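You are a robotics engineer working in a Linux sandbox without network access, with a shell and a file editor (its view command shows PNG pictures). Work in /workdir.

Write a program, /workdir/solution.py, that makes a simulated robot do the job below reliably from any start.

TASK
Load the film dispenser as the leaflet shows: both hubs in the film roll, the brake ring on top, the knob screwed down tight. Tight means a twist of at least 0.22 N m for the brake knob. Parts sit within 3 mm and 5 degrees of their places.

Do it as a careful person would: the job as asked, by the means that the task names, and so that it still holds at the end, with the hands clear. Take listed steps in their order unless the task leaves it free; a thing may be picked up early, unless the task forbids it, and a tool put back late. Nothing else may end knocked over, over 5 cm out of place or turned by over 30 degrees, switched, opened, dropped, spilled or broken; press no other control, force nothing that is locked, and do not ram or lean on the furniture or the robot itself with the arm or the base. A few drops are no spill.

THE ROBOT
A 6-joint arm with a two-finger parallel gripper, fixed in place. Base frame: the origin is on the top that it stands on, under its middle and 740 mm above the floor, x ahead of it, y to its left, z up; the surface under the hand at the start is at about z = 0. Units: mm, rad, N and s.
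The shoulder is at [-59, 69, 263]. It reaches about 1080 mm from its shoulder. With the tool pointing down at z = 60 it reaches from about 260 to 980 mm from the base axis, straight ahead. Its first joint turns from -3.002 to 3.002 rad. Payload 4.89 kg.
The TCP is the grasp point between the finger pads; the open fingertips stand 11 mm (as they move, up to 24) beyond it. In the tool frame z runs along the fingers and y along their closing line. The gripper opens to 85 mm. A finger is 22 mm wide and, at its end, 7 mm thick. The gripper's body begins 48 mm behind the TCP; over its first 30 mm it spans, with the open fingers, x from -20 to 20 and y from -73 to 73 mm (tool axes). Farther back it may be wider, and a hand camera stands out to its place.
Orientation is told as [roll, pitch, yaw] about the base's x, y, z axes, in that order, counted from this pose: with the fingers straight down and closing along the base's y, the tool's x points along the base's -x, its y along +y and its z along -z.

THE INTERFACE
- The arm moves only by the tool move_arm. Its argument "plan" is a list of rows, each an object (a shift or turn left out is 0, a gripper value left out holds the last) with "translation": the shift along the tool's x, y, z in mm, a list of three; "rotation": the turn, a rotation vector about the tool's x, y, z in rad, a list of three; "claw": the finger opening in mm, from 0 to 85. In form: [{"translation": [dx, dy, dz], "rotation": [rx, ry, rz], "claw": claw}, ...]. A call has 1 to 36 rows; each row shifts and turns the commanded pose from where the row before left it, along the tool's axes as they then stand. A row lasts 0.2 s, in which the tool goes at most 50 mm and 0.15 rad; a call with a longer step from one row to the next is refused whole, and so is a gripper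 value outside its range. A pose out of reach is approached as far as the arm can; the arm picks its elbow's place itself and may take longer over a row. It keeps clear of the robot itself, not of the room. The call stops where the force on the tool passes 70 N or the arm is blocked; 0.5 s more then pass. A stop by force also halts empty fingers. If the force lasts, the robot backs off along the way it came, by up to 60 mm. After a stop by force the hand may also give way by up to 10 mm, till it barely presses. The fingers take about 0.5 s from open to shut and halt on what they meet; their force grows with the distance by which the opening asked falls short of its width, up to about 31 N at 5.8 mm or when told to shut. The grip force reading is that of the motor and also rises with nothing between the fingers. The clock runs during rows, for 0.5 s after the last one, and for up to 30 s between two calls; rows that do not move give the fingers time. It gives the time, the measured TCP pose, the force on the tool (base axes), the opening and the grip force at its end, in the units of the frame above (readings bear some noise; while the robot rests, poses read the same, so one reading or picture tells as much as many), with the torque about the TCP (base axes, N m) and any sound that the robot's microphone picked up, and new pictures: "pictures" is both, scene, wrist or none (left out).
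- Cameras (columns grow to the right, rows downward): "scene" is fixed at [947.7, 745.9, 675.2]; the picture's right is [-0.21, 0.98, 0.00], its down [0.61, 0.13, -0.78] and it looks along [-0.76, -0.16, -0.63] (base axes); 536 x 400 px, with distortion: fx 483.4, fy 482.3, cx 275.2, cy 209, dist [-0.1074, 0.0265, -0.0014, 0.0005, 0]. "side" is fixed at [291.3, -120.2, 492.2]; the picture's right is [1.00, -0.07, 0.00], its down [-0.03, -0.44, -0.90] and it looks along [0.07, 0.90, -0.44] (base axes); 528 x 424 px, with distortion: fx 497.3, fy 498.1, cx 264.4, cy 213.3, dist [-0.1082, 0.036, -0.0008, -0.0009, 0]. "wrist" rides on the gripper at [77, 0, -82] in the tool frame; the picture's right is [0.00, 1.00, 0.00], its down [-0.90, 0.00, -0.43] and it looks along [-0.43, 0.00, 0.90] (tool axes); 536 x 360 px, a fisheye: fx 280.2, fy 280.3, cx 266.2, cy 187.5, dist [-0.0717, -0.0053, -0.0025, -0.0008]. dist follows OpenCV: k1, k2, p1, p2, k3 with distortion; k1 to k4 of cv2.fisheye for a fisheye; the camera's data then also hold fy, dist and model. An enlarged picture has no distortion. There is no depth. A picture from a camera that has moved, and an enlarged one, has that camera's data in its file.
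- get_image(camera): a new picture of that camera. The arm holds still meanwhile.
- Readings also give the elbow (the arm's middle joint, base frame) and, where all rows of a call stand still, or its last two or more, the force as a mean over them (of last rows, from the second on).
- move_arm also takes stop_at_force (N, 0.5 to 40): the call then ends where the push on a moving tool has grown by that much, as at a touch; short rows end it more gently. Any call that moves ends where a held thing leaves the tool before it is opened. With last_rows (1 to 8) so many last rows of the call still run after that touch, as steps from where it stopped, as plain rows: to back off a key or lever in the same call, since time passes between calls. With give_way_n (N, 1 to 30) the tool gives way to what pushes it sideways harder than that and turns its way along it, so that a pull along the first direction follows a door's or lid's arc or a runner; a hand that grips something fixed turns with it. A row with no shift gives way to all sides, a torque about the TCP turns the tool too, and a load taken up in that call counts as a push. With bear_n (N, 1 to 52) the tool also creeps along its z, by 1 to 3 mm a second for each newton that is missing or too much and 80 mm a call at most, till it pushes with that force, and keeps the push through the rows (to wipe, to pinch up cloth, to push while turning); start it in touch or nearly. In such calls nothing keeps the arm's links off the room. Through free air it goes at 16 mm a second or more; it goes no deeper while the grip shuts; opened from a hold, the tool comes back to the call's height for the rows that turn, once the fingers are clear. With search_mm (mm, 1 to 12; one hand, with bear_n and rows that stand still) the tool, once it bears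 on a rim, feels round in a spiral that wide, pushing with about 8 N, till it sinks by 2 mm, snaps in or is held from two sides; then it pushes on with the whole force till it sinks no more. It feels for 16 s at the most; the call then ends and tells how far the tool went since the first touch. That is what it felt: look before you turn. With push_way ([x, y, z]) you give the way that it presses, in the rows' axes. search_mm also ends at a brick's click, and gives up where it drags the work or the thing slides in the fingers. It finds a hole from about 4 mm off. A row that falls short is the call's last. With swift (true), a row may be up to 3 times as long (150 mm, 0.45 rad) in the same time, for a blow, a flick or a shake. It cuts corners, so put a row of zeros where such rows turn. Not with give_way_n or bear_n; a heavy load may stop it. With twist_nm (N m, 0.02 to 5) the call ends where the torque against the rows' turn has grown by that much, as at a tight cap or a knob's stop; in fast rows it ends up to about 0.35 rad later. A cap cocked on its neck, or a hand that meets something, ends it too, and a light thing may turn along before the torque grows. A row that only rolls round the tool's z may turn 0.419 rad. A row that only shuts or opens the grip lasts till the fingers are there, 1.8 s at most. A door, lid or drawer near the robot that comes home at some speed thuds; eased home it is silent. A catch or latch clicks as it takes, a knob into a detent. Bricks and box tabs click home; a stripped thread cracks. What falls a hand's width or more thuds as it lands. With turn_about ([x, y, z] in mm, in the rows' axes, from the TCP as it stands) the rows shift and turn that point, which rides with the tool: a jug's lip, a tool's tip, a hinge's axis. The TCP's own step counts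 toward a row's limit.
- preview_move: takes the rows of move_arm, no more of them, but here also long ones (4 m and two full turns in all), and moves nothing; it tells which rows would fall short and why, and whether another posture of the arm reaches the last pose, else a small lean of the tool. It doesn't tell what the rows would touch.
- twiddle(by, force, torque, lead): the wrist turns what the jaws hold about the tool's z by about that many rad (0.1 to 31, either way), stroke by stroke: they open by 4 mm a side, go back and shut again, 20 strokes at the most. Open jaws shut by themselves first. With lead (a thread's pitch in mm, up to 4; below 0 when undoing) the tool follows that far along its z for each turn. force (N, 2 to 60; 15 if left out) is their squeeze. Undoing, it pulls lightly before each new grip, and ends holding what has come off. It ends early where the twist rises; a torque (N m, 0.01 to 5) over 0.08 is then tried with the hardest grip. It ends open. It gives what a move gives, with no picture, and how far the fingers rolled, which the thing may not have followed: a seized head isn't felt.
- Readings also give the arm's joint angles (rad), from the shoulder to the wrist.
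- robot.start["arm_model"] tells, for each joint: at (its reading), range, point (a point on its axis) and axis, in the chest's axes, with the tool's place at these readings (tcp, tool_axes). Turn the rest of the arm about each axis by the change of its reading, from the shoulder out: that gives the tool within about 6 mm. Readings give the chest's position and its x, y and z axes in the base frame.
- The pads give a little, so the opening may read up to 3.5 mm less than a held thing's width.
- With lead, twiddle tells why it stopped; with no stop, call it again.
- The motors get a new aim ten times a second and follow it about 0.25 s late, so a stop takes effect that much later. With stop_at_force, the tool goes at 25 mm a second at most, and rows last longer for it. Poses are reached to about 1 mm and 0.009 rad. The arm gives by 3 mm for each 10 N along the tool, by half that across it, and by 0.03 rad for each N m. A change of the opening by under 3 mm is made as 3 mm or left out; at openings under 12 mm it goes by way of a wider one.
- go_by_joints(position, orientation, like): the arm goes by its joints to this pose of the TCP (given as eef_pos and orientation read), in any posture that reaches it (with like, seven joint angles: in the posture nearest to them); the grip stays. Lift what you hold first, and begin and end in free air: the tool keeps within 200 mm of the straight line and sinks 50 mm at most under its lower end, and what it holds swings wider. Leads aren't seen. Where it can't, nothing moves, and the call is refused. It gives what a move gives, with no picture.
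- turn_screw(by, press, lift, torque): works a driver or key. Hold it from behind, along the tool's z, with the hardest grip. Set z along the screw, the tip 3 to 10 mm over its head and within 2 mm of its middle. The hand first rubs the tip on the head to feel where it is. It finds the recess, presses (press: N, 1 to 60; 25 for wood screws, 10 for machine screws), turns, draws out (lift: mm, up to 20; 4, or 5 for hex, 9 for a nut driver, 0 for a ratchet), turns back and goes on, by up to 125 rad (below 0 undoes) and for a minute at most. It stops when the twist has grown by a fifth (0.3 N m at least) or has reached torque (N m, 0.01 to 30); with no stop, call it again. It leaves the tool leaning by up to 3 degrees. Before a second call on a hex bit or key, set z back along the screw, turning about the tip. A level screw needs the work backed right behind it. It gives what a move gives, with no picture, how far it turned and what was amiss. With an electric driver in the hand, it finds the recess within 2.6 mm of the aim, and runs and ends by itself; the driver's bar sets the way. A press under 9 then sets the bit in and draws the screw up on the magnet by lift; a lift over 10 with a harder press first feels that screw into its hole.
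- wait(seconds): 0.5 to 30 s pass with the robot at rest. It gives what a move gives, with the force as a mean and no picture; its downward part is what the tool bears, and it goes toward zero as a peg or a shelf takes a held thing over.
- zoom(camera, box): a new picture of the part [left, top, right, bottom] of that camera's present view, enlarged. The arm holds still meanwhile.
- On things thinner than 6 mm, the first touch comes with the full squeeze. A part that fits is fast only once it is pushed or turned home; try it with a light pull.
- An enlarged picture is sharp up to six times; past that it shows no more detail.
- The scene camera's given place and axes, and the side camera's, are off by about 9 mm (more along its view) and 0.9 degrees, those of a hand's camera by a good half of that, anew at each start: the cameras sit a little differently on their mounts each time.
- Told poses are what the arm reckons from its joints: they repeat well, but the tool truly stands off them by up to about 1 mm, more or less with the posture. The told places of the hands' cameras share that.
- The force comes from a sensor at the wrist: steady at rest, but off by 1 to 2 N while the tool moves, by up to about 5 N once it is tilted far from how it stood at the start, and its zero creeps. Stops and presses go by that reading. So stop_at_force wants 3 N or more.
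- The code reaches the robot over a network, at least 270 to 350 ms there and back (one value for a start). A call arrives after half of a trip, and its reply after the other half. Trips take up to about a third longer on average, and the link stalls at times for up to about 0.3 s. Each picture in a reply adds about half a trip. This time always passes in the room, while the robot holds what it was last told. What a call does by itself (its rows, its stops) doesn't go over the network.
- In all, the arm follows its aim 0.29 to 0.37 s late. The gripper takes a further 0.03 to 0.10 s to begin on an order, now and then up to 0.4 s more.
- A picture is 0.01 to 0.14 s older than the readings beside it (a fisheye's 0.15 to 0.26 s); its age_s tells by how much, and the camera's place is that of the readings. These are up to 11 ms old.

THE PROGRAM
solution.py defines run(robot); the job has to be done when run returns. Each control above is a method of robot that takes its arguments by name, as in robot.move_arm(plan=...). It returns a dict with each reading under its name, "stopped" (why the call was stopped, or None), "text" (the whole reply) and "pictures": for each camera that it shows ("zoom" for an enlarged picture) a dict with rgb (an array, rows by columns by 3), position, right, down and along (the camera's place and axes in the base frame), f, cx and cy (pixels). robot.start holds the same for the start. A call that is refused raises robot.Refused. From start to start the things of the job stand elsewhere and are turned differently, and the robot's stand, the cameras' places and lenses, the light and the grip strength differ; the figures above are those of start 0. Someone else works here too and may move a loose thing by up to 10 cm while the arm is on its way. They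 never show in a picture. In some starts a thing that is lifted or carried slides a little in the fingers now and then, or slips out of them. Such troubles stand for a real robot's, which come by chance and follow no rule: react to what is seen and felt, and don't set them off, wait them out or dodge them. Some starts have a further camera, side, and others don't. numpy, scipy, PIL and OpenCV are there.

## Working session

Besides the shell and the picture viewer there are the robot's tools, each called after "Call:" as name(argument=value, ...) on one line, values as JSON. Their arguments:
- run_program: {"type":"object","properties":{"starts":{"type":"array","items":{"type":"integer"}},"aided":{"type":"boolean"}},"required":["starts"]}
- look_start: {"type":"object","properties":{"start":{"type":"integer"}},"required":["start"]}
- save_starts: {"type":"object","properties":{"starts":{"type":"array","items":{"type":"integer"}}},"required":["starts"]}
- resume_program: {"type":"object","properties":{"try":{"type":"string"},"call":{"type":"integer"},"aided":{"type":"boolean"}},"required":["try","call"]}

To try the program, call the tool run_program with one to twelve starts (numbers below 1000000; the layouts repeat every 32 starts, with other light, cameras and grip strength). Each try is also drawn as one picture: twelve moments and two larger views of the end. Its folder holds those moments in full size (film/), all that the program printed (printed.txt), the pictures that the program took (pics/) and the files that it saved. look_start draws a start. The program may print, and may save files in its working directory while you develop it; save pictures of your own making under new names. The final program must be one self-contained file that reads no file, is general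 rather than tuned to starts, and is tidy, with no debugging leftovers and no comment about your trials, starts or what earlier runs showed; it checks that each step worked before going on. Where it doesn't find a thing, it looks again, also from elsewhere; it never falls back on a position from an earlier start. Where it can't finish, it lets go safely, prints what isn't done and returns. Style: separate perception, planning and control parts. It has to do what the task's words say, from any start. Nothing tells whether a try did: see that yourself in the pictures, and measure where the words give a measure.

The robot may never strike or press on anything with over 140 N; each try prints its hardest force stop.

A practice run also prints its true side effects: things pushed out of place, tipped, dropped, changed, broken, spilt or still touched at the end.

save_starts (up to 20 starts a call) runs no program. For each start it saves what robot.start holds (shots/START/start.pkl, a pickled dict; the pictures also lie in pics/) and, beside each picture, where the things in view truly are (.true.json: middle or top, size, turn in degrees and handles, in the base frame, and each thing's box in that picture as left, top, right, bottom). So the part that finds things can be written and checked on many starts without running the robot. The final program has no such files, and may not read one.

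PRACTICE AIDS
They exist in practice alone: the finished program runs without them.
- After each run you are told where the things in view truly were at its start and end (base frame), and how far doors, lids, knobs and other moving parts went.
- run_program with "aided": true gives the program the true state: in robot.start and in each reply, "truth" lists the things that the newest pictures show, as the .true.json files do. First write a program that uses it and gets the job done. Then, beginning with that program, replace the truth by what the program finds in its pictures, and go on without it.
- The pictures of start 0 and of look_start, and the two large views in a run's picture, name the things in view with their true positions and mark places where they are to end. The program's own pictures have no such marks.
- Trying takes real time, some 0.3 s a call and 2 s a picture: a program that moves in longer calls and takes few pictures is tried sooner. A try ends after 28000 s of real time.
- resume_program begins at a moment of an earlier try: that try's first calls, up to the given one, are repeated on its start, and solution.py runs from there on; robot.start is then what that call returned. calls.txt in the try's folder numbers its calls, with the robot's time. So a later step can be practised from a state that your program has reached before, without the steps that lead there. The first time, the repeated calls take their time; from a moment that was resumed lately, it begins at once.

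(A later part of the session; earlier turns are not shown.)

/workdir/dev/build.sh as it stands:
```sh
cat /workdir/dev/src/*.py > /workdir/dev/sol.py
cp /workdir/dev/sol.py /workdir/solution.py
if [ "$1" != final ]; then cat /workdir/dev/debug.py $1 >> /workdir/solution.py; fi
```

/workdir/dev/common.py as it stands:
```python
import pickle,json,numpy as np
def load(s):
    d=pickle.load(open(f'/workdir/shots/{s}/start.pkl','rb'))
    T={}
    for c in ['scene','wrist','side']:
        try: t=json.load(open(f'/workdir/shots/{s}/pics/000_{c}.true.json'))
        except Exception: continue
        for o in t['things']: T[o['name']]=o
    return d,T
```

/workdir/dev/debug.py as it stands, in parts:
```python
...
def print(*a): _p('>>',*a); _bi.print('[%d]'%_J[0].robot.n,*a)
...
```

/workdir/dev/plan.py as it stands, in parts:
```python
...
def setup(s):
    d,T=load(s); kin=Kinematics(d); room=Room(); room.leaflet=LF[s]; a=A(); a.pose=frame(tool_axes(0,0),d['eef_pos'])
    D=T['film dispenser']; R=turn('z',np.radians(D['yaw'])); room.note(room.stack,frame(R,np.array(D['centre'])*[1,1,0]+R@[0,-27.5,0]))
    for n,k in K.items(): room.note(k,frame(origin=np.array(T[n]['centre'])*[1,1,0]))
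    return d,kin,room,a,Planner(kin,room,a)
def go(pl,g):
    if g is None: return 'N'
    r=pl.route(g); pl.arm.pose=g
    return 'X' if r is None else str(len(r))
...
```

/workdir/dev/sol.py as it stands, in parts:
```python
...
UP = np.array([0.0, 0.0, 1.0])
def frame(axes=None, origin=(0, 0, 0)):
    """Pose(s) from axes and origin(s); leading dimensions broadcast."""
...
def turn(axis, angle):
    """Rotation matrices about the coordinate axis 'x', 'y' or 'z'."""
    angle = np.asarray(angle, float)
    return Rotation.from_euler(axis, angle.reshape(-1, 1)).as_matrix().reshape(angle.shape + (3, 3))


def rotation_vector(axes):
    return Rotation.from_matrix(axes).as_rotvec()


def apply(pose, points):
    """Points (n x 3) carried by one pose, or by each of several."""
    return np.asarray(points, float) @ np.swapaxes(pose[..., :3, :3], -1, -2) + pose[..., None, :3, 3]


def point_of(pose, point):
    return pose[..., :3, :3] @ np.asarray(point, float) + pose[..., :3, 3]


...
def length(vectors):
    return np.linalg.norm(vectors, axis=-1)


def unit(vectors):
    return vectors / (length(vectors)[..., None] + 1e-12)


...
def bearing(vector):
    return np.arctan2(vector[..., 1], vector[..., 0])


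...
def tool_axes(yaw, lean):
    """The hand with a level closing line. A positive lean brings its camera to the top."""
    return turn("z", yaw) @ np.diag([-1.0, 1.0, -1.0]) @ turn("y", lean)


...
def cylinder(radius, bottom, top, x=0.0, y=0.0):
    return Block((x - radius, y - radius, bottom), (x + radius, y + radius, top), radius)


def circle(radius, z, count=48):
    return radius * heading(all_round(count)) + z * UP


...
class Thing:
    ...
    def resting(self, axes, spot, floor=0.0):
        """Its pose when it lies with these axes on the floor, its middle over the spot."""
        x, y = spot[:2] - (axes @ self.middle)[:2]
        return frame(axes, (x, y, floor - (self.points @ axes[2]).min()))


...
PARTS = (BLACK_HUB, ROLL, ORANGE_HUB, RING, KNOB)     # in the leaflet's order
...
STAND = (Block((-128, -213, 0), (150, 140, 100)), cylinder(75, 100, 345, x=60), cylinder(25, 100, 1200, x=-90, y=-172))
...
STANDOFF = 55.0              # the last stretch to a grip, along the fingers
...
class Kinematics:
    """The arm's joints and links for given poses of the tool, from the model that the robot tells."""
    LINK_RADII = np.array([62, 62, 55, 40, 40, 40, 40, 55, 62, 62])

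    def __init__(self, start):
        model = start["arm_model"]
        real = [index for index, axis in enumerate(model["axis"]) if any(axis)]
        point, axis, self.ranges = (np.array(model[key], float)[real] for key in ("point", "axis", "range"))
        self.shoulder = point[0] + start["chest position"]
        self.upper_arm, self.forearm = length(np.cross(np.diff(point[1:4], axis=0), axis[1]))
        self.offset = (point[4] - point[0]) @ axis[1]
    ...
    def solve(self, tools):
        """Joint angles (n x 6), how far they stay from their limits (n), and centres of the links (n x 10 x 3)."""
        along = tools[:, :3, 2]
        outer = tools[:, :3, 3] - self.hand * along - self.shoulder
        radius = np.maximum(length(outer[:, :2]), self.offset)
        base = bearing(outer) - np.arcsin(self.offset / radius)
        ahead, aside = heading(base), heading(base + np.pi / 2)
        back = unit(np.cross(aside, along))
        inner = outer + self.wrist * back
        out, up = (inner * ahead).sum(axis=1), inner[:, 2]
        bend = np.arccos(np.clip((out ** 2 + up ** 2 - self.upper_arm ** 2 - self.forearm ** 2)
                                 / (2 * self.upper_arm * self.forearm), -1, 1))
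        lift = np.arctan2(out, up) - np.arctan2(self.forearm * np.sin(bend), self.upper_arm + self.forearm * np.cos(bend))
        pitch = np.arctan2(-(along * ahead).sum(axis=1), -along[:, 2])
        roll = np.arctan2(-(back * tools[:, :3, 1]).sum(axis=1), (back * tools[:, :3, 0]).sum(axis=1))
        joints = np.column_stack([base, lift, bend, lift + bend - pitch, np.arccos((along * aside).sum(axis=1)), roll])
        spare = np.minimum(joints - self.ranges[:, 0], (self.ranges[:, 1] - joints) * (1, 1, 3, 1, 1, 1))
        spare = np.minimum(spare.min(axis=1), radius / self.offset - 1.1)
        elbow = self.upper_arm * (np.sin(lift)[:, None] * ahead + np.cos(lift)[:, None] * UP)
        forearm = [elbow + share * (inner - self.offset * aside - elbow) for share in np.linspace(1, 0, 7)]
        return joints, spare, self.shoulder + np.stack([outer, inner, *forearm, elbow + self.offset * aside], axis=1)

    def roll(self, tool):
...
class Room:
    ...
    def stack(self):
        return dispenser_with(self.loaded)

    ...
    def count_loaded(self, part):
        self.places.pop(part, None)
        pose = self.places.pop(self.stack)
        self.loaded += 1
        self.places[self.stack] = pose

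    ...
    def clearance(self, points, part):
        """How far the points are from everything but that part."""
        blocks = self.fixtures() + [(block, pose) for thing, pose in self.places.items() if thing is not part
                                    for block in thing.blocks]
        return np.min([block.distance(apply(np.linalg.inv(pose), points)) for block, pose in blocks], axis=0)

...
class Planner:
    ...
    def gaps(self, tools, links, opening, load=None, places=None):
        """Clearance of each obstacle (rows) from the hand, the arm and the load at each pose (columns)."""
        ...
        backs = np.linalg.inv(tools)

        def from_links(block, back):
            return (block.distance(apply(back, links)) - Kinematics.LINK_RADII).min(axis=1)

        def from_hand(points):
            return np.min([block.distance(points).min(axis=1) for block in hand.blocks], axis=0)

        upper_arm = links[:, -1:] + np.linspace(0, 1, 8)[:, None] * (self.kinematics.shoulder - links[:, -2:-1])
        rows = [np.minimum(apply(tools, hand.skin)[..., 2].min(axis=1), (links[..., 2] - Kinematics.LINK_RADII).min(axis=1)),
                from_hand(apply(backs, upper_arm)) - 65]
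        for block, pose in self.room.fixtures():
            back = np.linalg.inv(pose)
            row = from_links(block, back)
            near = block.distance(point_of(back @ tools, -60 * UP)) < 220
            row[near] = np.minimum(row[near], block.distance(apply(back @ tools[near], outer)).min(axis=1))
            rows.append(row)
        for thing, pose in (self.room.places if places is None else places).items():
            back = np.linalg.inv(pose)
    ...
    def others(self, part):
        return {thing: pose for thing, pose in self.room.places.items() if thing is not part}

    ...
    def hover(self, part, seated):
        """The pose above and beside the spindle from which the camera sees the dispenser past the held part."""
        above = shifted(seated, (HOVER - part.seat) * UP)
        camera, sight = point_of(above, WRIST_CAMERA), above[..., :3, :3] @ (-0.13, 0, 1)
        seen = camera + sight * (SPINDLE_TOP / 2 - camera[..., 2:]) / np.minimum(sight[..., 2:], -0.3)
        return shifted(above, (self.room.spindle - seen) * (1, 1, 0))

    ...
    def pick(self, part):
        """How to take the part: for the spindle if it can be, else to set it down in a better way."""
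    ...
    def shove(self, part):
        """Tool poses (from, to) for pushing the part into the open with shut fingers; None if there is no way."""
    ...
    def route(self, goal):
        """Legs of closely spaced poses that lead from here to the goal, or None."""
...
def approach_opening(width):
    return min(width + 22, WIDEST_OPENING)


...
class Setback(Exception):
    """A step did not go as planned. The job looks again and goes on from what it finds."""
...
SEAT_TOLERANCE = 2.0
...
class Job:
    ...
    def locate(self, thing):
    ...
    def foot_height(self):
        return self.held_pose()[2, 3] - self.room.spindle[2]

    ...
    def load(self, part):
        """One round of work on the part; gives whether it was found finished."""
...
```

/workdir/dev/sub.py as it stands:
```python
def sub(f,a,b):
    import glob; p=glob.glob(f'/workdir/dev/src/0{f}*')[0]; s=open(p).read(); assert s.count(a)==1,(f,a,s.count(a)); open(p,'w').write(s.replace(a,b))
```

```bash
cd /workdir && PYTHONPATH=dev python - <<'E'
from sub import sub
sub(2,'cylinder(75, 100, 345, x=60), cylinder(25, 100, 1200, x=-90, y=-172))','cylinder(82, 100, 345, x=60), cylinder(55, 100, 1200, x=-90, y=-174))')
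sub(5,'''        self.landmarks.setdefault(thing.name, pose[:3, 3] * (1, 1, 0))
        self.places[thing] = pose
''','''        spot = pose[:3, 3] * (1, 1, 0)
        self.landmarks.setdefault(thing.name, spot)
        self.places[thing] = pose if thing in PARTS else frame(turn("z", bearing(pose[:3, 0])), spot)
''')
sub(5,'''    def note(self, thing, pose):''','''    @property
    def middle(self):
        return np.mean(list(self.landmarks.values()), axis=0)

    def note(self, thing, pose):''')
sub(5,"unit(middle - np.mean(list(self.room.landmarks.values()), axis=0))","unit(middle - self.room.middle)")
sub(5,'''        cost = self.cost(tools, opening, places=places) + self.cost(self.hover(part, tools), opening, places=places)
''','''        hovers = self.hover(part, tools)
        cost = self.cost(tools, opening, places=places) + self.cost(hovers, opening, places=places)
        cost += 0.006 * length((hovers - tools)[..., :2, 3] + (self.room.spindle - self.room.middle)[:2])   # not over the edge
''')
sub(5,'''    def route(self, goal):
        """Legs of closely spaced poses that lead from here to the goal, or None."""''','''    def routes(self, goal):
        """The clear ways from here to the goal, each as legs of closely spaced poses."""''')
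sub(5,'''                return legs
        return None
''','''                yield legs
''')
sub(6,'''    def follow(self, poses, **guards):
        """Pass through the poses, one to a row; gives whether a guard or an obstacle stopped it."""
        poses = np.concatenate([self.pose[None], poses])
        rows = [{"translation": step[:3, 3].tolist(), "rotation": rotation_vector(step[:3, :3]).tolist()}
                for step in np.linalg.inv(poses[:-1]) @ poses[1:]]
''','''    def rows(self, poses):
        poses = np.concatenate([self.pose[None], poses])
        return [{"translation": step[:3, 3].tolist(), "rotation": rotation_vector(step[:3, :3]).tolist()}
                for step in np.linalg.inv(poses[:-1]) @ poses[1:]]

    def can_follow(self, legs):
        poses = [pose for leg in legs for pose in leg[::-(len(leg) // 9 + 1)][::-1]]
        return "fall short" not in self.robot.preview_move(plan=self.rows(poses))["text"]

    def follow(self, poses, **guards):
        """Pass through the poses, one to a row; gives whether a guard or an obstacle stopped it."""
        rows = self.rows(poses)
''')
sub(6,"legs = None if goal is None else self.planner.route(goal)","legs = None if goal is None else next(filter(self.arm.can_follow, self.planner.routes(goal)), None)")
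sub(6,"SEAT_TOLERANCE = 2.0","SEAT_TOLERANCE = 3.0")
sub(6,"self.foot_height() > part.seat + SEAT_TOLERANCE:","self.foot_height() > part.seat + 2:")
sub(6,'''            raise Setback(f"the {thing.name} is nowhere to be seen")
        self.room.note(thing, pose)
''','''            raise Setback(f"the {thing.name} is nowhere to be seen")
        self.room.note(thing, pose)
        return pose
''')
sub(6,'''            if pose is None:
                self.locate(stack)
            else:
                self.room.note(stack, pose)
            if length(self.room.spindle - before[:3, 3]) > 35:
                looks.clear()
            looks.append((self.arm.pose, self.room.places[stack]))
''','''            if pose is None:
                pose = self.locate(stack)
            self.room.note(stack, pose)
            if length(self.room.spindle - before[:3, 3]) > 35:
                looks.clear()
            looks.append((self.arm.pose, pose))
''')
E
sed -i "s/r=pl.route(g);/r=next(pl.routes(g),None);/" dev/plan.py; bash dev/build.sh; grep -H "ERR" runs/*/debug.txt | python -c "
import sys,re,numpy as np
for l in sys.stdin:
    e=np.array(re.search(r'ERR \[(.*?)\]',l).group(1).split(),float)
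    if 'dispenser' not in l and np.abs(e).max()>3: print(l[5:170].strip())
"; timeout 560 python dev/plan.py
```

```text
010_start0/debug.txt: examine film roll log 9 m 0.64 [187.7 841.7 27.6] t89.9 ERR [-217.9 28. -22.3] tilt 0 0.7s
010_start1/debug.txt: examine black hub log 21 m 0.99 [ 50.9 -551.1 -0.8] t0.0 ERR [-2.1 -3.1 -0.8] tilt 0 0.1s
010_start3/debug.txt: examine film roll log 32 m 0.78 [756.7 465.3 28. ] t90.4 ERR [-638.9 -124.8 -0.4] tilt 90 0.8s
010_start3/debug.txt: examine film roll log 33 m 0.78 [756.7 465.3 28. ] t90.4 ERR [-638.9 -124.7 -0.4] tilt 90 0.8s
010_start3/debug.txt: examine film roll log 37 m 0.78 [756.7 465.3 28. ] t90.4 ERR [-638.9 -124.8 -0.4] tilt 90 0.8s
010_start3/debug.txt: examine film roll log 38 m 0.78 [756.7 465.3 28. ] t90.4 ERR [-638.9 -124.7 -0.4] tilt 90 0.8s
010_start3/debug.txt: examine film roll log 45 m 0.78 [756.7 465.3 28. ] t90.4 ERR [-638.9 -124.8 -0.4] tilt 90 0.7s
010_start3/debug.txt: examine film roll log 49 m 0.78 [756.7 465.3 28. ] t90.4 ERR [-638.9 -124.7 -0.4] tilt 90 0.8s
010_start3/debug.txt: examine film roll log 50 m 0.78 [756.7 465.2 28. ] t90.4 ERR [-638.9 -124.8 -0.4] tilt 90 0.8s
010_start3/debug.txt: examine film roll log 54 m 0.78 [756.7 465.3 28. ] t90.4 ERR [-638.9 -124.7 -0.4] tilt 90 0.8s
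010_start3/debug.txt: examine film roll log 55 m 0.78 [756.7 465.3 28. ] t90.4 ERR [-638.9 -124.8 -0.4] tilt 90 0.8s
010_start3/debug.txt: examine film roll log 56 m 0.78 [756.7 465.3 28. ] t90.4 ERR [-638.9 -124.7 -0.4] tilt 90 0.9s
011_start14/debug.txt: examine orange hub log 46 m 0.79 [905.6 140.6 33.5] t179.5 ERR [-6.3 4.5 -3.5] tilt 173 0.9s
011_start14/debug.txt: confirm orange hub log 47 m 0.85 [905.4 140.3 34.5] t179.3 moved [-0.3 -0.4 1. ] ERR [-6.7 4.5 -2.5] tilt 173 0.1s
011_start14/debug.txt: confirm orange hub log 48 m 0.89 [905.4 140. 34.7] t179.7 moved [ 0. -0.3 0.2] ERR [-6.6 4.1 -2.3] tilt 173 0.2s
011_start9/debug.txt: examine brake knob log 62 m 0.91 [240.2 452.1 25.4] t179.4 ERR [ 1.2 0.3 -3.1] tilt 166 1.0s
011_start9/debug.txt: examine brake knob log 64 m 0.71 [234.6 451.1 26.8] t178.5 ERR [-4.7 -0.7 -1.7] tilt 166 2.0s
011_start9/debug.txt: confirm brake knob log 65 m 0.63 [233.3 452.3 27.6] t178.4 moved [-1.3 1.1 0.8] ERR [-6. 0.4 -0.9] tilt 166 0.2s
011_start9/debug.txt: examine brake knob log 67 m 0.75 [236.1 452.6 25.6] t177.9 ERR [-3.4 0.5 -2.9] tilt 166 1.7s
011_start9/debug.txt: confirm brake knob log 68 m 0.64 [232.8 451.9 28.2] t178.3 moved [-3.2 -0.7 2.7] ERR [-6.5 -0. -0.3] tilt 166 0.2s
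011_start9/debug.txt: examine brake knob log 70 m 0.75 [235.6 452.3 25.6] t178.0 ERR [-3.8 0.3 -2.9] tilt 166 1.7s
011_start9/debug.txt: confirm brake knob log 71 m 0.64 [232.9 451.6 28.2] t178.4 moved [-2.8 -0.7 2.7] ERR [-6.5 -0.3 -0.2] tilt 166 0.2s
011_start9/debug.txt: examine brake knob log 73 m 0.77 [236. 452.2 25.6] t178.0 ERR [-3.5 0.1 -2.9] tilt 166 1.7s
011_start9/debug.txt: examine brake knob log 75 m 0.71 [234.7 451.6 27.2] t178.6 ERR [-4.6 -0.4 -1.3] tilt 166 2.0s
011_start9/debug.txt: confirm brake knob log 76 m 0.62 [232.9 452.2 27.9] t178.3 moved [-1.9 0.6 0.7] ERR [-6.4 0.3 -0.6] tilt 166 0.2s
011_start9/debug.txt: examine brake knob log 78 m 0.74 [236.1 452.3 25.7] t177.8 ERR [-3.3 0.3 -2.8] tilt 166 1.7s
011_start9/debug.txt: confirm brake knob log 79 m 0.65 [232.7 451.9 28. ] t178.3 moved [-3.4 -0.4 2.3] ERR [-6.6 0. -0.5] tilt 166 0.2s
011_start9/debug.txt: examine brake knob log 81 m 0.76 [235.7 452.5 25.8] t178.1 ERR [-3.7 0.5 -2.7] tilt 166 1.7s
011_start9/debug.txt: confirm brake knob log 82 m 0.63 [233.6 451.5 27.7] t178.5 moved [-2. -1.1 1.9] ERR [-5.7 -0.5 -0.8] tilt 166 0.2s
011_start9/debug.txt: examine brake knob log 84 m 0.80 [236.3 452. 25.5] t178.1 ERR [-3.1 -0.1 -3. ] tilt 166 0.8s
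011_start9/debug.txt: confirm brake knob log 85 m 0.63 [233.6 450.4 27.9] t178.4 moved [-2.7 -1.6 2.4] ERR [-5.7 -1.5 -0.6] tilt 166 0.2s
011_start9/debug.txt: examine brake knob log 87 m 0.68 [235.6 451.1 25.9] t178.2 ERR [-3.8 -1. -2.6] tilt 166 1.7s
011_start9/debug.txt: examine brake knob log 89 m 0.69 [234.5 450.7 27.4] t178.5 ERR [-4.9 -1.3 -1.1] tilt 166 2.0s
011_start9/debug.txt: examine brake knob log 91 m 0.80 [233.9 452.9 27.3] t177.9 ERR [-5.5 0.9 -1.1] tilt 166 0.9s
011_start9/debug.txt: confirm brake knob log 92 m 0.61 [233.3 452.8 27.5] t177.6 moved [-0.6 -0.1 0.2] ERR [-6.2 0.8 -1. ] tilt 166 0.2s
011_start9/debug.txt: examine brake knob log 94 m 0.84 [235.8 452.3 25.7] t178.1 ERR [-3.6 0.2 -2.8] tilt 166 0.9s
011_start9/debug.txt: examine brake knob log 96 m 0.73 [234.6 451.6 27.3] t178.6 ERR [-4.7 -0.4 -1.2] tilt 166 2.0s
011_start9/debug.txt: confirm brake knob log 97 m 0.63 [232.8 452.7 28. ] t178.4 moved [-1.8 1.1 0.7] ERR [-6.5 0.9 -0.5] tilt 166 0.2s
011_start9/debug.txt: examine brake knob log 99 m 0.78 [235.6 452.6 25.7] t178.9 ERR [-3.6 0.7 -2.8] tilt 166 1.7s
[[1.05 0.2  1.58 1.77 1.57 1.05]] [1.045, 0.195, 0.0, 1.578, 1.773, 1.571, 1.045]
0 3331 | 333 l-0.75 s0.91/1.07 g27/18 | 333 l+0.23 s0.56/1.40 g92/10 | 331 l-0.00 s0.81/1.40 g67/28 | 331 l-0.00 s1.40/1.40 g43/24 | 331 l+0.00 s0.96/1.06 g29/27 3s
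1 3333 | 333 l-0.75 s0.65/0.65 g30/17 | 333 l-0.00 s1.16/1.05 g98/ 8 | 331 l-0.00 s1.09/1.14 g67/28 | 331 l+0.30 s1.22/1.42 g15/24 | NOPICK 2s
2 3331 | 333 l-0.75 s0.65/0.70 g30/17 | 333 l-0.00 s1.08/1.40 g48/ 8 | 331 l-0.00 s0.55/1.40 g64/28 | 331 l-0.00 s0.97/1.40 g43/24 | 331 l+0.00 s1.24/1.13 g47/27 2s
3 3344 | 333 l-0.75 s0.73/0.81 g30/17 | 343 l+0.15 s0.68/0.69 g101/ 9 | 331 l-0.00 s1.08/0.65 g41/28 | 331 l-0.00 s1.25/0.63 g43/24 | 331 l+0.00 s0.97/0.61 g47/27 2s
4 3333 | 333 l+0.90 s0.71/1.18 g34/17 | 333 l-0.00 s1.04/1.40 g114/ 8 | 331 l+0.22 s0.51/1.49 g49/25 | 331 l-0.00 s0.62/1.40 g43/24 | 331 l+0.00 s1.25/1.19 g30/27 2s
5 3331 | 333 l-0.75 s0.65/0.89 g30/17 | 333 l-0.45 s0.57/1.19 g80/13 | 331 l-0.00 s1.10/0.89 g43/28 | 331 l-0.00 s1.26/1.08 g43/24 | 331 l+0.00 s1.12/1.03 g24/27 2s
6 3331 | 333 l-0.75 s0.65/0.66 g30/17 | 333 l-0.00 s0.98/0.62 g121/ 8 | XX1 l-0.00 s0.64/0.62 g36/28 | 331 l-0.00 s0.60/0.62 g38/24 | NOPICK 3s
7 3331 | 333 l-0.75 s0.91/0.89 g30/17 | 333 l-0.00 s1.22/0.78 g84/ 8 | 331 l+0.53 s0.50/0.88 g50/26 | 331 l-0.00 s0.93/0.74 g35/24 | 331 l+0.00 s1.24/0.72 g47/27 2s
8 3331 | 333 l-0.75 s0.65/0.78 g30/17 | 333 l-0.00 s1.00/1.40 g121/ 8 | 331 l-0.23 s1.17/1.17 g29/30 | 331 l-0.00 s0.85/1.40 g26/24 | 331 l+0.00 s0.64/1.14 g47/27 3s
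9 3333 | 333 l+0.90 s1.36/1.21 g32/17 | 333 l-0.00 s1.17/1.40 g97/ 8 | 331 l+0.07 s0.44/1.47 g37/29 | 331 l-0.00 s1.27/1.40 g30/24 | 331 l+0.00 s1.40/0.97 g47/27 4s
10 3344 | 333 l-0.75 s0.97/0.88 g30/17 | 333 l+0.53 s0.53/0.98 g68/15 | 331 l-0.00 s0.70/0.72 g67/28 | 331 l-0.00 s1.29/0.70 g30/24 | 331 l+0.00 s1.17/0.68 g47/27 2s
11 3331 | 333 l-0.75 s0.65/0.73 g30/17 | 333 l-0.00 s0.59/0.66 g85/ 8 | 331 l-0.00 s0.72/0.66 g67/28 | 331 l-0.00 s0.66/1.26 g43/24 | 331 l+0.00 s1.33/1.00 g47/27 3s
12 4333 | 333 l-0.75 s0.72/0.66 g30/17 | 333 l-0.00 s0.98/1.40 g121/ 8 | 331 l-0.00 s1.34/1.40 g48/28 | 331 l-0.00 s1.23/1.40 g31/24 | 331 l+0.00 s0.29/1.21 g19/27 4s
13 3334 | 333 l-0.75 s0.95/0.67 g30/ 9 | 333 l-0.00 s0.64/0.60 g89/ 8 | 331 l-0.30 s0.57/1.08 g30/31 | 331 l-0.00 s1.35/0.74 g29/24 | 331 l+0.00 s1.38/0.73 g47/27 3s
14 3334 | 333 l-0.75 s0.76/0.91 g30/17 | 333 l-0.45 s0.60/1.07 g105/13 | 331 l-0.00 s0.95/0.74 g39/28 | 331 l-0.00 s1.09/0.74 g43/24 | 331 l+0.00 s1.40/0.73 g47/27 3s
15 3333 | 343 l-0.75 s0.66/1.20 g30/17 | 333 l-0.00 s1.33/1.15 g83/ 8 | 331 l-0.00 s1.11/1.15 g67/28 | 331 l-0.00 s1.09/1.15 g43/24 | 331 l+0.00 s0.40/1.15 g33/27 4s
16 3331 | 333 l-0.75 s0.65/0.72 g30/17 | 333 l-0.53 s0.53/1.13 g74/15 | 331 l-0.00 s1.29/0.77 g46/28 | 331 l-0.00 s1.35/0.77 g43/24 | 331 l+0.00 s1.33/0.89 g47/27 3s
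17 1333 | 333 l-0.75 s0.65/0.56 g30/17 | 333 l-0.00 s0.66/0.95 g118/ 8 | 331 l-0.00 s1.01/0.95 g67/28 | 331 l-0.00 s1.09/0.95 g43/24 | 331 l+0.00 s0.22/0.95 g10/27 4s
18 3331 | 333 l-0.75 s0.88/0.91 g30/17 | 333 l+0.07 s1.19/0.70 g120/ 8 | 331 l-0.00 s0.82/0.69 g31/28 | 331 l-0.00 s1.29/0.69 g43/24 | 331 l+0.00 s1.04/0.68 g27/27 3s
19 3331 | 333 l-0.75 s0.65/1.12 g30/17 | 333 l-0.00 s1.40/1.40 g62/ 8 | 331 l-0.00 s0.99/0.89 g67/28 | 331 l-0.00 s0.78/0.89 g24/24 | 331 l+0.00 s0.35/1.03 g27/27 3s
20 3333 | 333 l-0.75 s0.69/0.61 g30/17 | 333 l-0.00 s0.65/0.72 g121/ 8 | 331 l-0.00 s0.86/0.72 g67/28 | 331 l-0.00 s0.67/0.72 g43/24 | NOPICK 3s
21 3331 | 333 l-0.75 s0.69/0.75 g30/18 | 333 l-0.00 s0.65/0.60 g24/ 8 | 331 l-0.00 s0.62/1.36 g47/28 | 331 l-0.00 s1.01/1.38 g43/24 | 331 l+0.00 s1.39/1.06 g47/27 3s
22 3331 | 333 l-0.75 s0.65/0.85 g30/17 | 333 l-0.15 s0.59/1.13 g88/ 9 | 331 l-0.15 s0.56/1.12 g39/29 | 331 l-0.00 s1.16/1.06 g26/24 | 331 l+0.00 s0.97/0.97 g42/27 3s
23 3333 | 333 l-0.75 s0.65/0.89 g30/18 | 333 l-0.00 s1.25/1.17 g56/ 8 | 331 l-0.00 s1.15/1.17 g67/28 | 331 l-0.00 s0.97/0.91 g27/24 | 331 l+0.00 s0.71/1.01 g47/27 3s
24 3331 | 333 l-0.75 s0.67/1.02 g30/17 | 333 l-0.38 s0.59/1.20 g116/12 | 331 l-0.00 s1.32/0.81 g48/28 | 331 l-0.00 s0.70/0.81 g26/24 | 331 l+0.00 s1.26/1.11 g47/27 3s
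25 1333 | 333 l-0.68 s0.74/0.59 g41/12 | 333 l-0.00 s0.63/1.19 g121/ 8 | 331 l-0.00 s1.18/1.40 g67/28 | 331 l-0.00 s1.31/1.40 g43/24 | 331 l+0.00 s0.77/0.99 g47/27 3s
26 3331 | 333 l-0.75 s0.91/1.08 g27/17 | 333 l+0.07 s0.62/1.14 g79/ 8 | 341 l+0.37 s0.51/1.02 g63/31 | 331 l-0.00 s1.40/1.26 g32/24 | 331 l+0.00 s1.00/1.12 g41/27 3s
27 3331 | 333 l-0.68 s0.72/0.76 g31/12 | 333 l-0.00 s1.07/0.83 g52/ 8 | 331 l-0.00 s1.40/0.57 g67/28 | 331 l-0.00 s1.13/0.57 g43/24 | 331 l+0.00 s1.10/1.07 g30/27 3s
28 3331 | 333 l-0.75 s0.66/1.01 g25/17 | 333 l-0.00 s0.66/1.08 g78/ 8 | 331 l+0.45 s0.43/1.17 g61/31 | 331 l-0.00 s1.33/1.09 g43/24 | 331 l+0.00 s1.22/1.00 g47/27 3s
29 3333 | 333 l-0.75 s0.65/1.08 g30/17 | 333 l-0.68 s0.54/0.72 g45/19 | 331 l+0.15 s0.54/1.25 g66/29 | 331 l-0.00 s1.16/1.30 g38/24 | 331 l+0.00 s1.40/1.19 g47/27 3s
30 3333 | 333 l-0.75 s0.69/0.42 g28/12 | 333 l-0.00 s0.75/1.32 g113/ 8 | 331 l-0.00 s1.02/1.32 g67/28 | 331 l-0.00 s1.40/1.32 g43/24 | 331 l+0.00 s1.31/1.15 g47/27 3s
31 3333 | 343 l-0.75 s0.72/1.16 g30/17 | 333 l-0.00 s1.15/0.69 g74/ 8 | 331 l-0.00 s0.59/0.69 g56/28 | 331 l-0.00 s0.71/0.69 g43/24 | 331 l+0.00 s1.40/0.97 g 5/27 4s
```

```bash
cd /workdir && cat > dev/t.py <<'E'
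import sys; sys.path.insert(0,'dev')
import plan; from plan import *
for s,k in((1,4),(6,4),(20,4),(31,4),(17,4),(6,2)):
  for col,pole in((75,25),(75,52),(82,25)):
    plan.STAND=(STAND[0],cylinder(col,100,345,x=60),cylinder(pole,100,1200,x=-90,y=-174))
    d,kin,room,a,pl=setup(s); part=PARTS[k]
    for p in PARTS[:k]: room.count_loaded(p)
    p=pl.pick(part)
    if p is None: print(s,col,pole,None); continue
    j,sp,l=kin.solve(p.tool[None]); print(s,col,pole,room.places[part][:2,3],p.release_tilt,j[0],pl.gaps(p.tool[None],l,64,places=pl.others(part)).ravel()[:8].round(),go(pl,p.tool@frame(origin=-STANDOFF*UP)))
E
python dev/t.py; grep -A1 "PICK_UP brake knob" runs/010_start1/debug.txt runs/012_start20/debug.txt runs/008_start6/printed.txt
```

```text
1 75 25 [ 109. -413.] None [-1.78  0.45  2.41  2.86  1.57 -2.04] [ 47. 250. 130. 149.  25. 330. 341. 416.] 3
1 75 52 [ 109. -413.] 0.0 [-1.64  0.48  2.38  2.88  1.8  -1.65] [ 45. 256. 131. 158.  23. 291. 301. 390.] 3
1 82 25 [ 109. -413.] None [-1.78  0.45  2.41  2.86  1.57 -2.04] [ 47. 250. 130. 142.  25. 330. 341. 416.] 3
6 75 25 [ 263. -148.] 0.0 [-1.06  0.28  2.71  2.79  1.69 -0.53] [ 45. 132.  52.  47. 132. 128. 155. 232.] 3
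6 75 52 [ 263. -148.] 0.0 [-1.06  0.28  2.71  2.79  1.69 -0.53] [ 45. 132.  52.  47. 105. 128. 155. 232.] 3
6 82 25 [ 263. -148.] 0.0 [-1.06  0.28  2.71  2.79  1.69 -0.53] [ 45. 132.  52.  40. 132. 128. 155. 232.] 3
20 75 25 [304. 108.] 0.0 [-0.09  0.27  2.67  2.72  1.59 -0.09] [ 45. 126.  84.  61. 225. 108. 136. 237.] 3
20 75 52 [304. 108.] 0.0 [-0.09  0.27  2.67  2.72  1.59 -0.09] [ 45. 126.  84.  61. 198. 108. 136. 237.] 3
20 82 25 [304. 108.] 0.0 [-0.09  0.27  2.67  2.72  1.59 -0.09] [ 45. 126.  84.  54. 225. 108. 136. 237.] 3
31 75 25 [537.  35.] None [-0.21  0.52  2.23  2.75  1.57 -1.  ] [ 47. 295. 256. 195. 292.   5.  30. 155.] 3
31 75 52 [537.  35.] None [-0.21  0.52  2.23  2.75  1.57 -1.  ] [ 47. 295. 256. 195. 265.   5.  30. 155.] 3
31 82 25 [537.  35.] None [-0.21  0.52  2.23  2.75  1.57 -1.  ] [ 47. 295. 256. 189. 292.   5.  30. 155.] 3
17 75 25 [312. 124.] None [-0.04  0.36  2.79  3.15  1.57 -0.3 ] [ 47. 125.  64.  17. 256.  96. 118. 239.] 3
17 75 52 [312. 124.] None [-0.04  0.36  2.79  3.15  1.57 -0.3 ] [ 47. 125.  64.  17. 229.  96. 118. 239.] 3
17 82 25 [312. 124.] None [-0.04  0.36  2.79  3.15  1.57 -0.3 ] [ 47. 125.  64.  10. 256.  96. 118. 239.] 3
6 75 25 [  56. -698.] None [-1.77  0.8   1.55  2.34  1.57 -1.51] [ 64. 371. 347. 252.  66. 323. 333. 395.] 3
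6 75 52 [  56. -698.] None [-1.77  0.8   1.55  2.34  1.57 -1.51] [ 64. 371. 347. 252.  39. 323. 333. 395.] X
6 82 25 [  56. -698.] None [-1.77  0.8   1.55  2.34  1.57 -1.51] [ 64. 371. 347. 247.  66. 323. 333. 395.] 3
runs/010_start1/debug.txt:PICK_UP brake knob
runs/010_start1/debug.txt- pick lean -0.00 roll 0.4 w 42 release None
--
runs/012_start20/debug.txt:PICK_UP brake knob
runs/012_start20/debug.txt- pick lean 0.22 roll -0.6 w 42 release 0.0
--
runs/012_start20/debug.txt:PICK_UP brake knob
runs/012_start20/debug.txt- pick lean -0.00 roll -1.0 w 42 release None
--
runs/008_start6/printed.txt:PICK_UP brake knob
runs/008_start6/printed.txt-  pick lean 0.22 roll -0.4 w 42 release 0.0
--
runs/008_start6/printed.txt:PICK_UP brake knob
runs/008_start6/printed.txt-  pick lean 0.00 roll -0.6 w 42 release None
```

```bash
cd /workdir && cat > dev/x_prev.py <<'E'

def _main(job):
    r=job.robot._r; kin=job.planner.kinematics; rng=np.random.default_rng(0); out=[]; shown=set()
    a0=bearing(job.arm.pose[:3,3]-kin.shoulder)
    while len(out)<400:
        a=rng.uniform(-.8,2.4)*np.sign(a0); rad=rng.uniform(230,820); ps=rng.uniform(-1,1)
        T=frame(tool_axes(a+ps,rng.uniform(-.9,.9)),(60+rad*np.cos(a),rad*np.sin(a),rng.uniform(30,420)))
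        j,s,l=kin.solve(T[None])
        if s[0]<.06 or j[0,1]<-.5: continue
        g=job.planner.gaps(T[None],l,85)[:,0]
        if not -50<g[4]<25 or g[:4].min()<25: continue
        poses=np.array([job.arm.pose]+[frame(tool_axes(b+ps*u-a0*(1-u),0),(60+750*np.cos(b),750*np.sin(b),150)) for u in np.linspace(0,1,8) for b in [a0+(a-a0)*u]]+[T])
        rep=r.preview_move(plan=job.arm.rows(poses[1:]))
        out.append((T,j[0],l[0],g,len(poses)-1,rep['text']))
    _pk.dump(out,open('prev.pkl','wb'))
E
bash dev/build.sh dev/x_prev.py
```

```text
(no output)
```

Call:
run_program(starts=[6,25], aided=true)

```text
start 6: the program ran to its end; ended at 144 s after 400 calls; force stops 0; side effects: none; picture: runs/014_start6/film.png
truly, at the start (base frame, mm): film dispenser middle [211.0, -527.0, 80.0], turned 59.0 degrees; black hub middle [270.0, -325.0, 16.0], turned 149.0 degrees; stretch film roll middle [235.0, -799.0, 50.0], turned -34.0 degrees; orange hub middle [56.0, -698.0, 17.0], turned 42.0 degrees; brake ring middle [293.0, -236.0, 5.0], turned -107.0 degrees; brake knob middle [263.0, -148.0, 13.0], turned -105.0 degrees; leaflet middle [475.0, -482.0, 133.0], turned -96.0 degrees
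truly, at the end (base frame, mm): film dispenser middle [211.0, -527.0, 80.0], turned 59.0 degrees; black hub middle [270.0, -325.0, 16.0], turned 149.0 degrees; stretch film roll middle [235.0, -799.0, 50.0], turned -34.0 degrees; orange hub middle [56.0, -698.0, 17.0], turned 42.0 degrees; brake ring middle [293.0, -236.0, 5.0], turned -107.0 degrees; brake knob middle [263.0, -148.0, 13.0], turned -105.0 degrees; leaflet middle [475.0, -482.0, 133.0], turned -96.0 degrees
[0] END t 0

start 25: the program ran to its end; ended at 166 s after 400 calls; force stops 0; side effects: none; picture: runs/014_start25/film.png
truly, at the start (base frame, mm): film dispenser middle [65.0, 509.0, 80.0], turned -142.0 degrees; black hub middle [340.0, 429.0, 16.0], turned -150.0 degrees; stretch film roll middle [80.0, 799.0, 50.0], turned -58.0 degrees; orange hub middle [220.0, 597.0, 17.0], turned 91.0 degrees; brake ring middle [217.0, 457.0, 5.0], turned 20.0 degrees; brake knob middle [275.0, 271.0, 13.0], turned -12.0 degrees; leaflet middle [-147.0, 454.0, 133.0], turned 90.0 degrees
truly, at the end (base frame, mm): film dispenser middle [65.0, 509.0, 80.0], turned -142.0 degrees; black hub middle [340.0, 429.0, 16.0], turned -150.0 degrees; stretch film roll middle [80.0, 799.0, 50.0], turned -58.0 degrees; orange hub middle [220.0, 597.0, 17.0], turned 91.0 degrees; brake ring middle [217.0, 457.0, 5.0], turned 20.0 degrees; brake knob middle [275.0, 271.0, 13.0], turned -12.0 degrees; leaflet middle [-147.0, 454.0, 133.0], turned 90.0 degrees
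[0] END t 0
```

```bash
cd /workdir && python - <<'E'
import pickle,re,collections,numpy as np,cv2
im=np.full((700,1300,3),255,np.uint8)
for f,dg in(('013_start23',0),('014_start6',30),('014_start25',30)):
  for T,j,l,g,n,t in pickle.load(open(f'runs/{f}/prev.pkl','rb')):
    if t.startswith('every'): ok=1
    else:
        m=re.search(r'\(row (\d+): ([^;]*)',t)
        if int(m.group(1))!=n: continue
        ok=0
    if g[:4].min()<20: continue
    cv2.circle(im,(int(650+j[0]*250),int(500-(g[4]+dg)*6)),4,(0,160,0) if ok else (0,0,255),-1)
for x in(-2,-1,0,1,2): cv2.putText(im,str(x),(650+x*250,690),0,.7,(0,0,0),2)
for y in(-20,0,20,40,60): cv2.line(im,(0,500-y*6),(1300,500-y*6),(200,200,200)); cv2.putText(im,str(y),(0,500-y*6),0,.7,(0,0,0),2)
cv2.imwrite('dev/a.png',im)
E
```

```text
(no output)
```

View /workdir/dev/a.png

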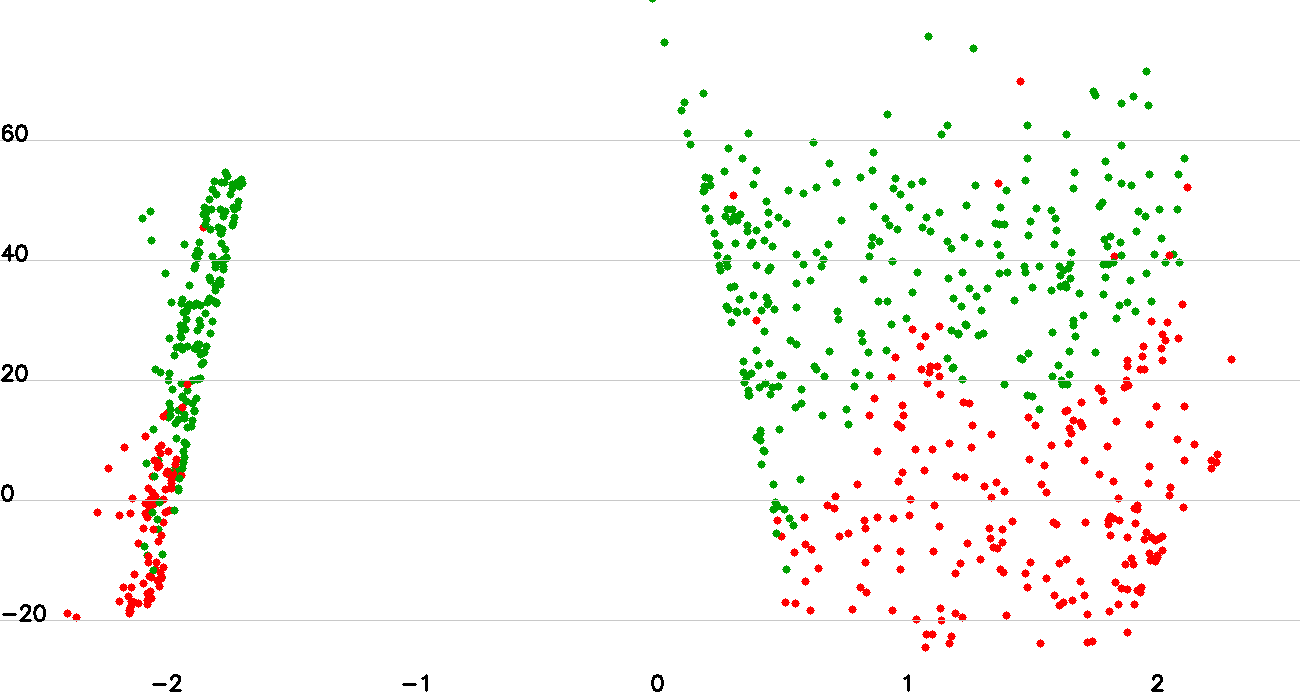

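```bash
cd /workdir && PYTHONPATH=dev python - <<'E'
from sub import sub
sub(2,'cylinder(82, 100, 345, x=60), cylinder(55, 100, 1200, x=-90, y=-174))','cylinder(80, 100, 345, x=60), cylinder(36, 100, 1200, x=-90, y=-172))')
sub(5,'LINK_RADII = np.array([62, 62, 55, 40, 40, 40, 40, 55, 62, 62])','LINK_RADII = np.array([62, 62, 55, 40, 40, 40, 40, 55, 62, 62, 62, 62])')
sub(5,'(n x 10 x 3)','(n x 12 x 3)')
sub(5,'''        return joints, spare, self.shoulder + np.stack([outer, inner, *forearm, elbow + self.offset * aside], axis=1)
''','''        elbow_joint = [elbow + share * self.offset * aside for share in (0.5, 1.0, 1.3)]
        return joints, spare, self.shoulder + np.stack([outer, inner, *forearm, *elbow_joint], axis=1)

    def upper_arm(self, links):
        """Points along the upper arm (n x 8 x 3), for links as solve gives them."""
        return links[:, [-2]] + np.linspace(0, 1, 8)[:, None] * (self.shoulder - links[:, [-4]])
''')
sub(5,'''        upper_arm = links[:, -1:] + np.linspace(0, 1, 8)[:, None] * (self.kinematics.shoulder - links[:, -2:-1])
''','')
sub(5,'apply(backs, upper_arm)','apply(backs, self.kinematics.upper_arm(links))')
E
bash dev/build.sh; python - <<'E'
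import sys; sys.path.insert(0,'dev')
from plan import *
import re
d,kin,room,a,pl=setup(23); R={0:[],1:[]}
for f in('013_start23','014_start6','014_start25'):
  for T,j,l,g,n,t in pickle.load(open(f'runs/{f}/prev.pkl','rb')):
    ok=t.startswith('every')
    if not ok and int(re.search(r'\(row (\d+): ([^;]*)',t).group(1))!=n or g[:4].min()<20: continue
    j,s,l=kin.solve(T[None]); R[ok].append(round(pl.gaps(T[None],l,85)[4,0]))
print(sorted(R[1])[:60:2],sorted(R[0])[-30:])
E
timeout 500 python dev/plan.py | grep "X\|N"
```

```text
Traceback (most recent call last):
  File "<stdin>", line 9, in <module>
  File "<string>", line 999, in gaps
TypeError: 'numpy.float64' object is not callable
Traceback (most recent call last):
  File "/workdir/dev/plan.py", line 21, in <module>
    line=f'{s} '+go(pl,pl.viewpoint(point_of(room.leaflet,(0,-60,60)),(-30,0,330),0.0))
                       ~~~~~~~~~~~~^^^^^^^^^^^^^^^^^^^^^^^^^^^^^^^^^^^^^^^^^^^^^^^^^^^
  File "<string>", line 1120, in viewpoint
  File "<string>", line 1021, in cost
  File "<string>", line 999, in gaps
TypeError: 'numpy.float64' object is not callable
```

```bash
cd /workdir && sed -i 's/def upper_arm(self, links)/def along_upper_arm(self, links)/; s/self.kinematics.upper_arm(links)/self.kinematics.along_upper_arm(links)/' dev/src/05_plan.py
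bash dev/build.sh; python - <<'E'
import sys; sys.path.insert(0,'dev')
from plan import *
import re
d,kin,room,a,pl=setup(23); R={0:[],1:[]}
for f in('013_start23','014_start6','014_start25'):
  for T,j,l,g,n,t in pickle.load(open(f'runs/{f}/prev.pkl','rb')):
    ok=t.startswith('every')
    if not ok and int(re.search(r'\(row (\d+): ([^;]*)',t).group(1))!=n or g[:4].min()<20: continue
    j,s,l=kin.solve(T[None]); R[ok].append(round(pl.gaps(T[None],l,85)[4,0]))
print(sorted(R[1])[:60:2],sorted(R[0])[-30:])
E
timeout 500 python dev/plan.py | grep "X\|N"
```

```text
[-25, -21, -18, -17, -15, -14, -13, -13, -11, -10, -9, -7, -7, -5, -5, -5, -5, -4, -3, -3, -3, -2, -1, 0, 0, 1, 1, 2, 2, 2] [-2, -1, -1, -1, 0, 0, 0, 0, 1, 1, 1, 2, 2, 2, 3, 3, 4, 6, 8, 9, 10, 10, 13, 17, 19, 21, 35, 40, 42, 59]
6 3331 | 333 l-0.75 s0.65/0.66 g30/17 | 333 l-0.00 s0.98/0.62 g121/ 8 | 331 l-0.00 s0.64/0.62 g57/28 | 331 l-0.00 s0.60/0.62 g38/24 | NOPICK 4s
20 3333 | 333 l-0.75 s0.69/0.61 g30/17 | 333 l-0.00 s0.65/0.72 g121/ 8 | 331 l-0.00 s0.86/0.72 g67/28 | 331 l-0.00 s0.67/0.72 g43/24 | NOPICK 4s
```

```bash
cd /workdir && cat > dev/plan3.py <<'E'
import sys; sys.path.insert(0,'dev')
from plan import *
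from multiprocessing import Pool
XS=range(-48,49,16); YS=range(96,-50,-16)
def one(a):
    s,k,tilt,x,y=a; part=PARTS[k]; rng=np.random.default_rng(abs(x*200+y))
    d,kin,room,arm,pl=setup(s)
    for p in PARTS[:k]: room.count_loaded(p)
    P=part.resting(turn('z',rng.uniform(0,7))@turn('y',tilt),point_of(room.places[room.stack],(x,y,0)),14.01)
    if room.clearance(apply(P,np.vstack(part.skins)),part)<-2: return ' '
    room.places[part]=P; p=pl.pick(part)
    if p is None:
        q=pl.shove(part); arm.opening=0
        return 'N' if q is None else ('x' if go(pl,q[0])=='X' else 's')
    arm.opening=getattr(p,'opening',None) or approach_opening(p.width); r=go(pl,p.tool@frame(origin=-STANDOFF*UP))
    return 'X' if r=='X' else '.' if p.release_tilt is None else 'r'
if __name__=='__main__':
    C=eval(sys.argv[1]); t=time.time()
    R=np.array(Pool(2).map(one,[(*c,x,y) for y in YS for c in C for x in XS],4)).reshape(len(YS),len(C),-1)
    print(C,time.time()-t)
    for r in R: print(' | '.join(' '.join(q) for q in r))
E
timeout 570 python dev/plan3.py "[(0,0,0),(0,2,0),(0,3,0),(0,4,0),(8,3,0),(8,2,np.pi),(8,4,.7)]"
```

```text
multiprocessing.pool.RemoteTraceback: 
"""
Traceback (most recent call last):
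  File "/workdir/dev/plan3.py", line 10, in one
    if room.clearance(apply(P,np.vstack(part.skins)),part)<-2: return ' '
       ^^^^^^^^^^^^^^^^^^^^^^^^^^^^^^^^^^^^^^^^^^^^^^^^^^^^^^
ValueError: The truth value of an array with more than one element is ambiguous. Use a.any() or a.all()
"""

The above exception was the direct cause of the following exception:

Traceback (most recent call last):
  File "/workdir/dev/plan3.py", line 19, in <module>
    R=np.array(Pool(2).map(one,[(*c,x,y) for y in YS for c in C for x in XS],4)).reshape(len(YS),len(C),-1)
               ~~~~~~~~~~~^^^^^^^^^^^^^^^^^^^^^^^^^^^^^^^^^^^^^^^^^^^^^^^^^^^^^
ValueError: The truth value of an array with more than one element is ambiguous. Use a.any() or a.all()
```

```bash
cd /workdir && sed -i 's/,part)<-2/,part).min()<-2/' dev/plan3.py; timeout 570 python dev/plan3.py "[(0,0,0),(0,2,0),(0,3,0),(0,4,0),(8,3,0),(8,2,np.pi),(8,4,.7)]"
```

```text
[(0, 0, 0), (0, 2, 0), (0, 3, 0), (0, 4, 0), (8, 3, 0), (8, 2, 3.141592653589793), (8, 4, 0.7)] 221.18344497680664
.           . | .           . | . .       . . | . r       r . | . .       . . | X           r | r           X
.           . | .           . | . .   .   . . | .           . | . .   .   . . | r           r | X           r
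.           . | .         . . | . .       . . | . r       r . | . .       . . | r           r | r r       N r
. .       . . | . r       r . | . N N N N N . | . r N N N r . | . s N N N s . | r r       r r | r r N   N r r
. . r s r . . | .           . | . . N N N . . | r           r | . . N N N N . | r           r | r           X
. . . . . . . |               | . . N N N . . | r           r | . . N N N . . |               | r           r
. . .   . . . |               | . . N N N . . | r           r | . . N N N . . |               | .           r
. . . . . . . |               | . . N N N . . | r           r | . . . N N . . |               | r           .
. . . . . . . | .           . | . . . . . . . | r           r | . . . N . . . | r           r | .           r
. . . . . . . | . .       . . | . . . . . . . | . r r r r r . | . . . . . . . | r r       r r | r . r r r r r
```

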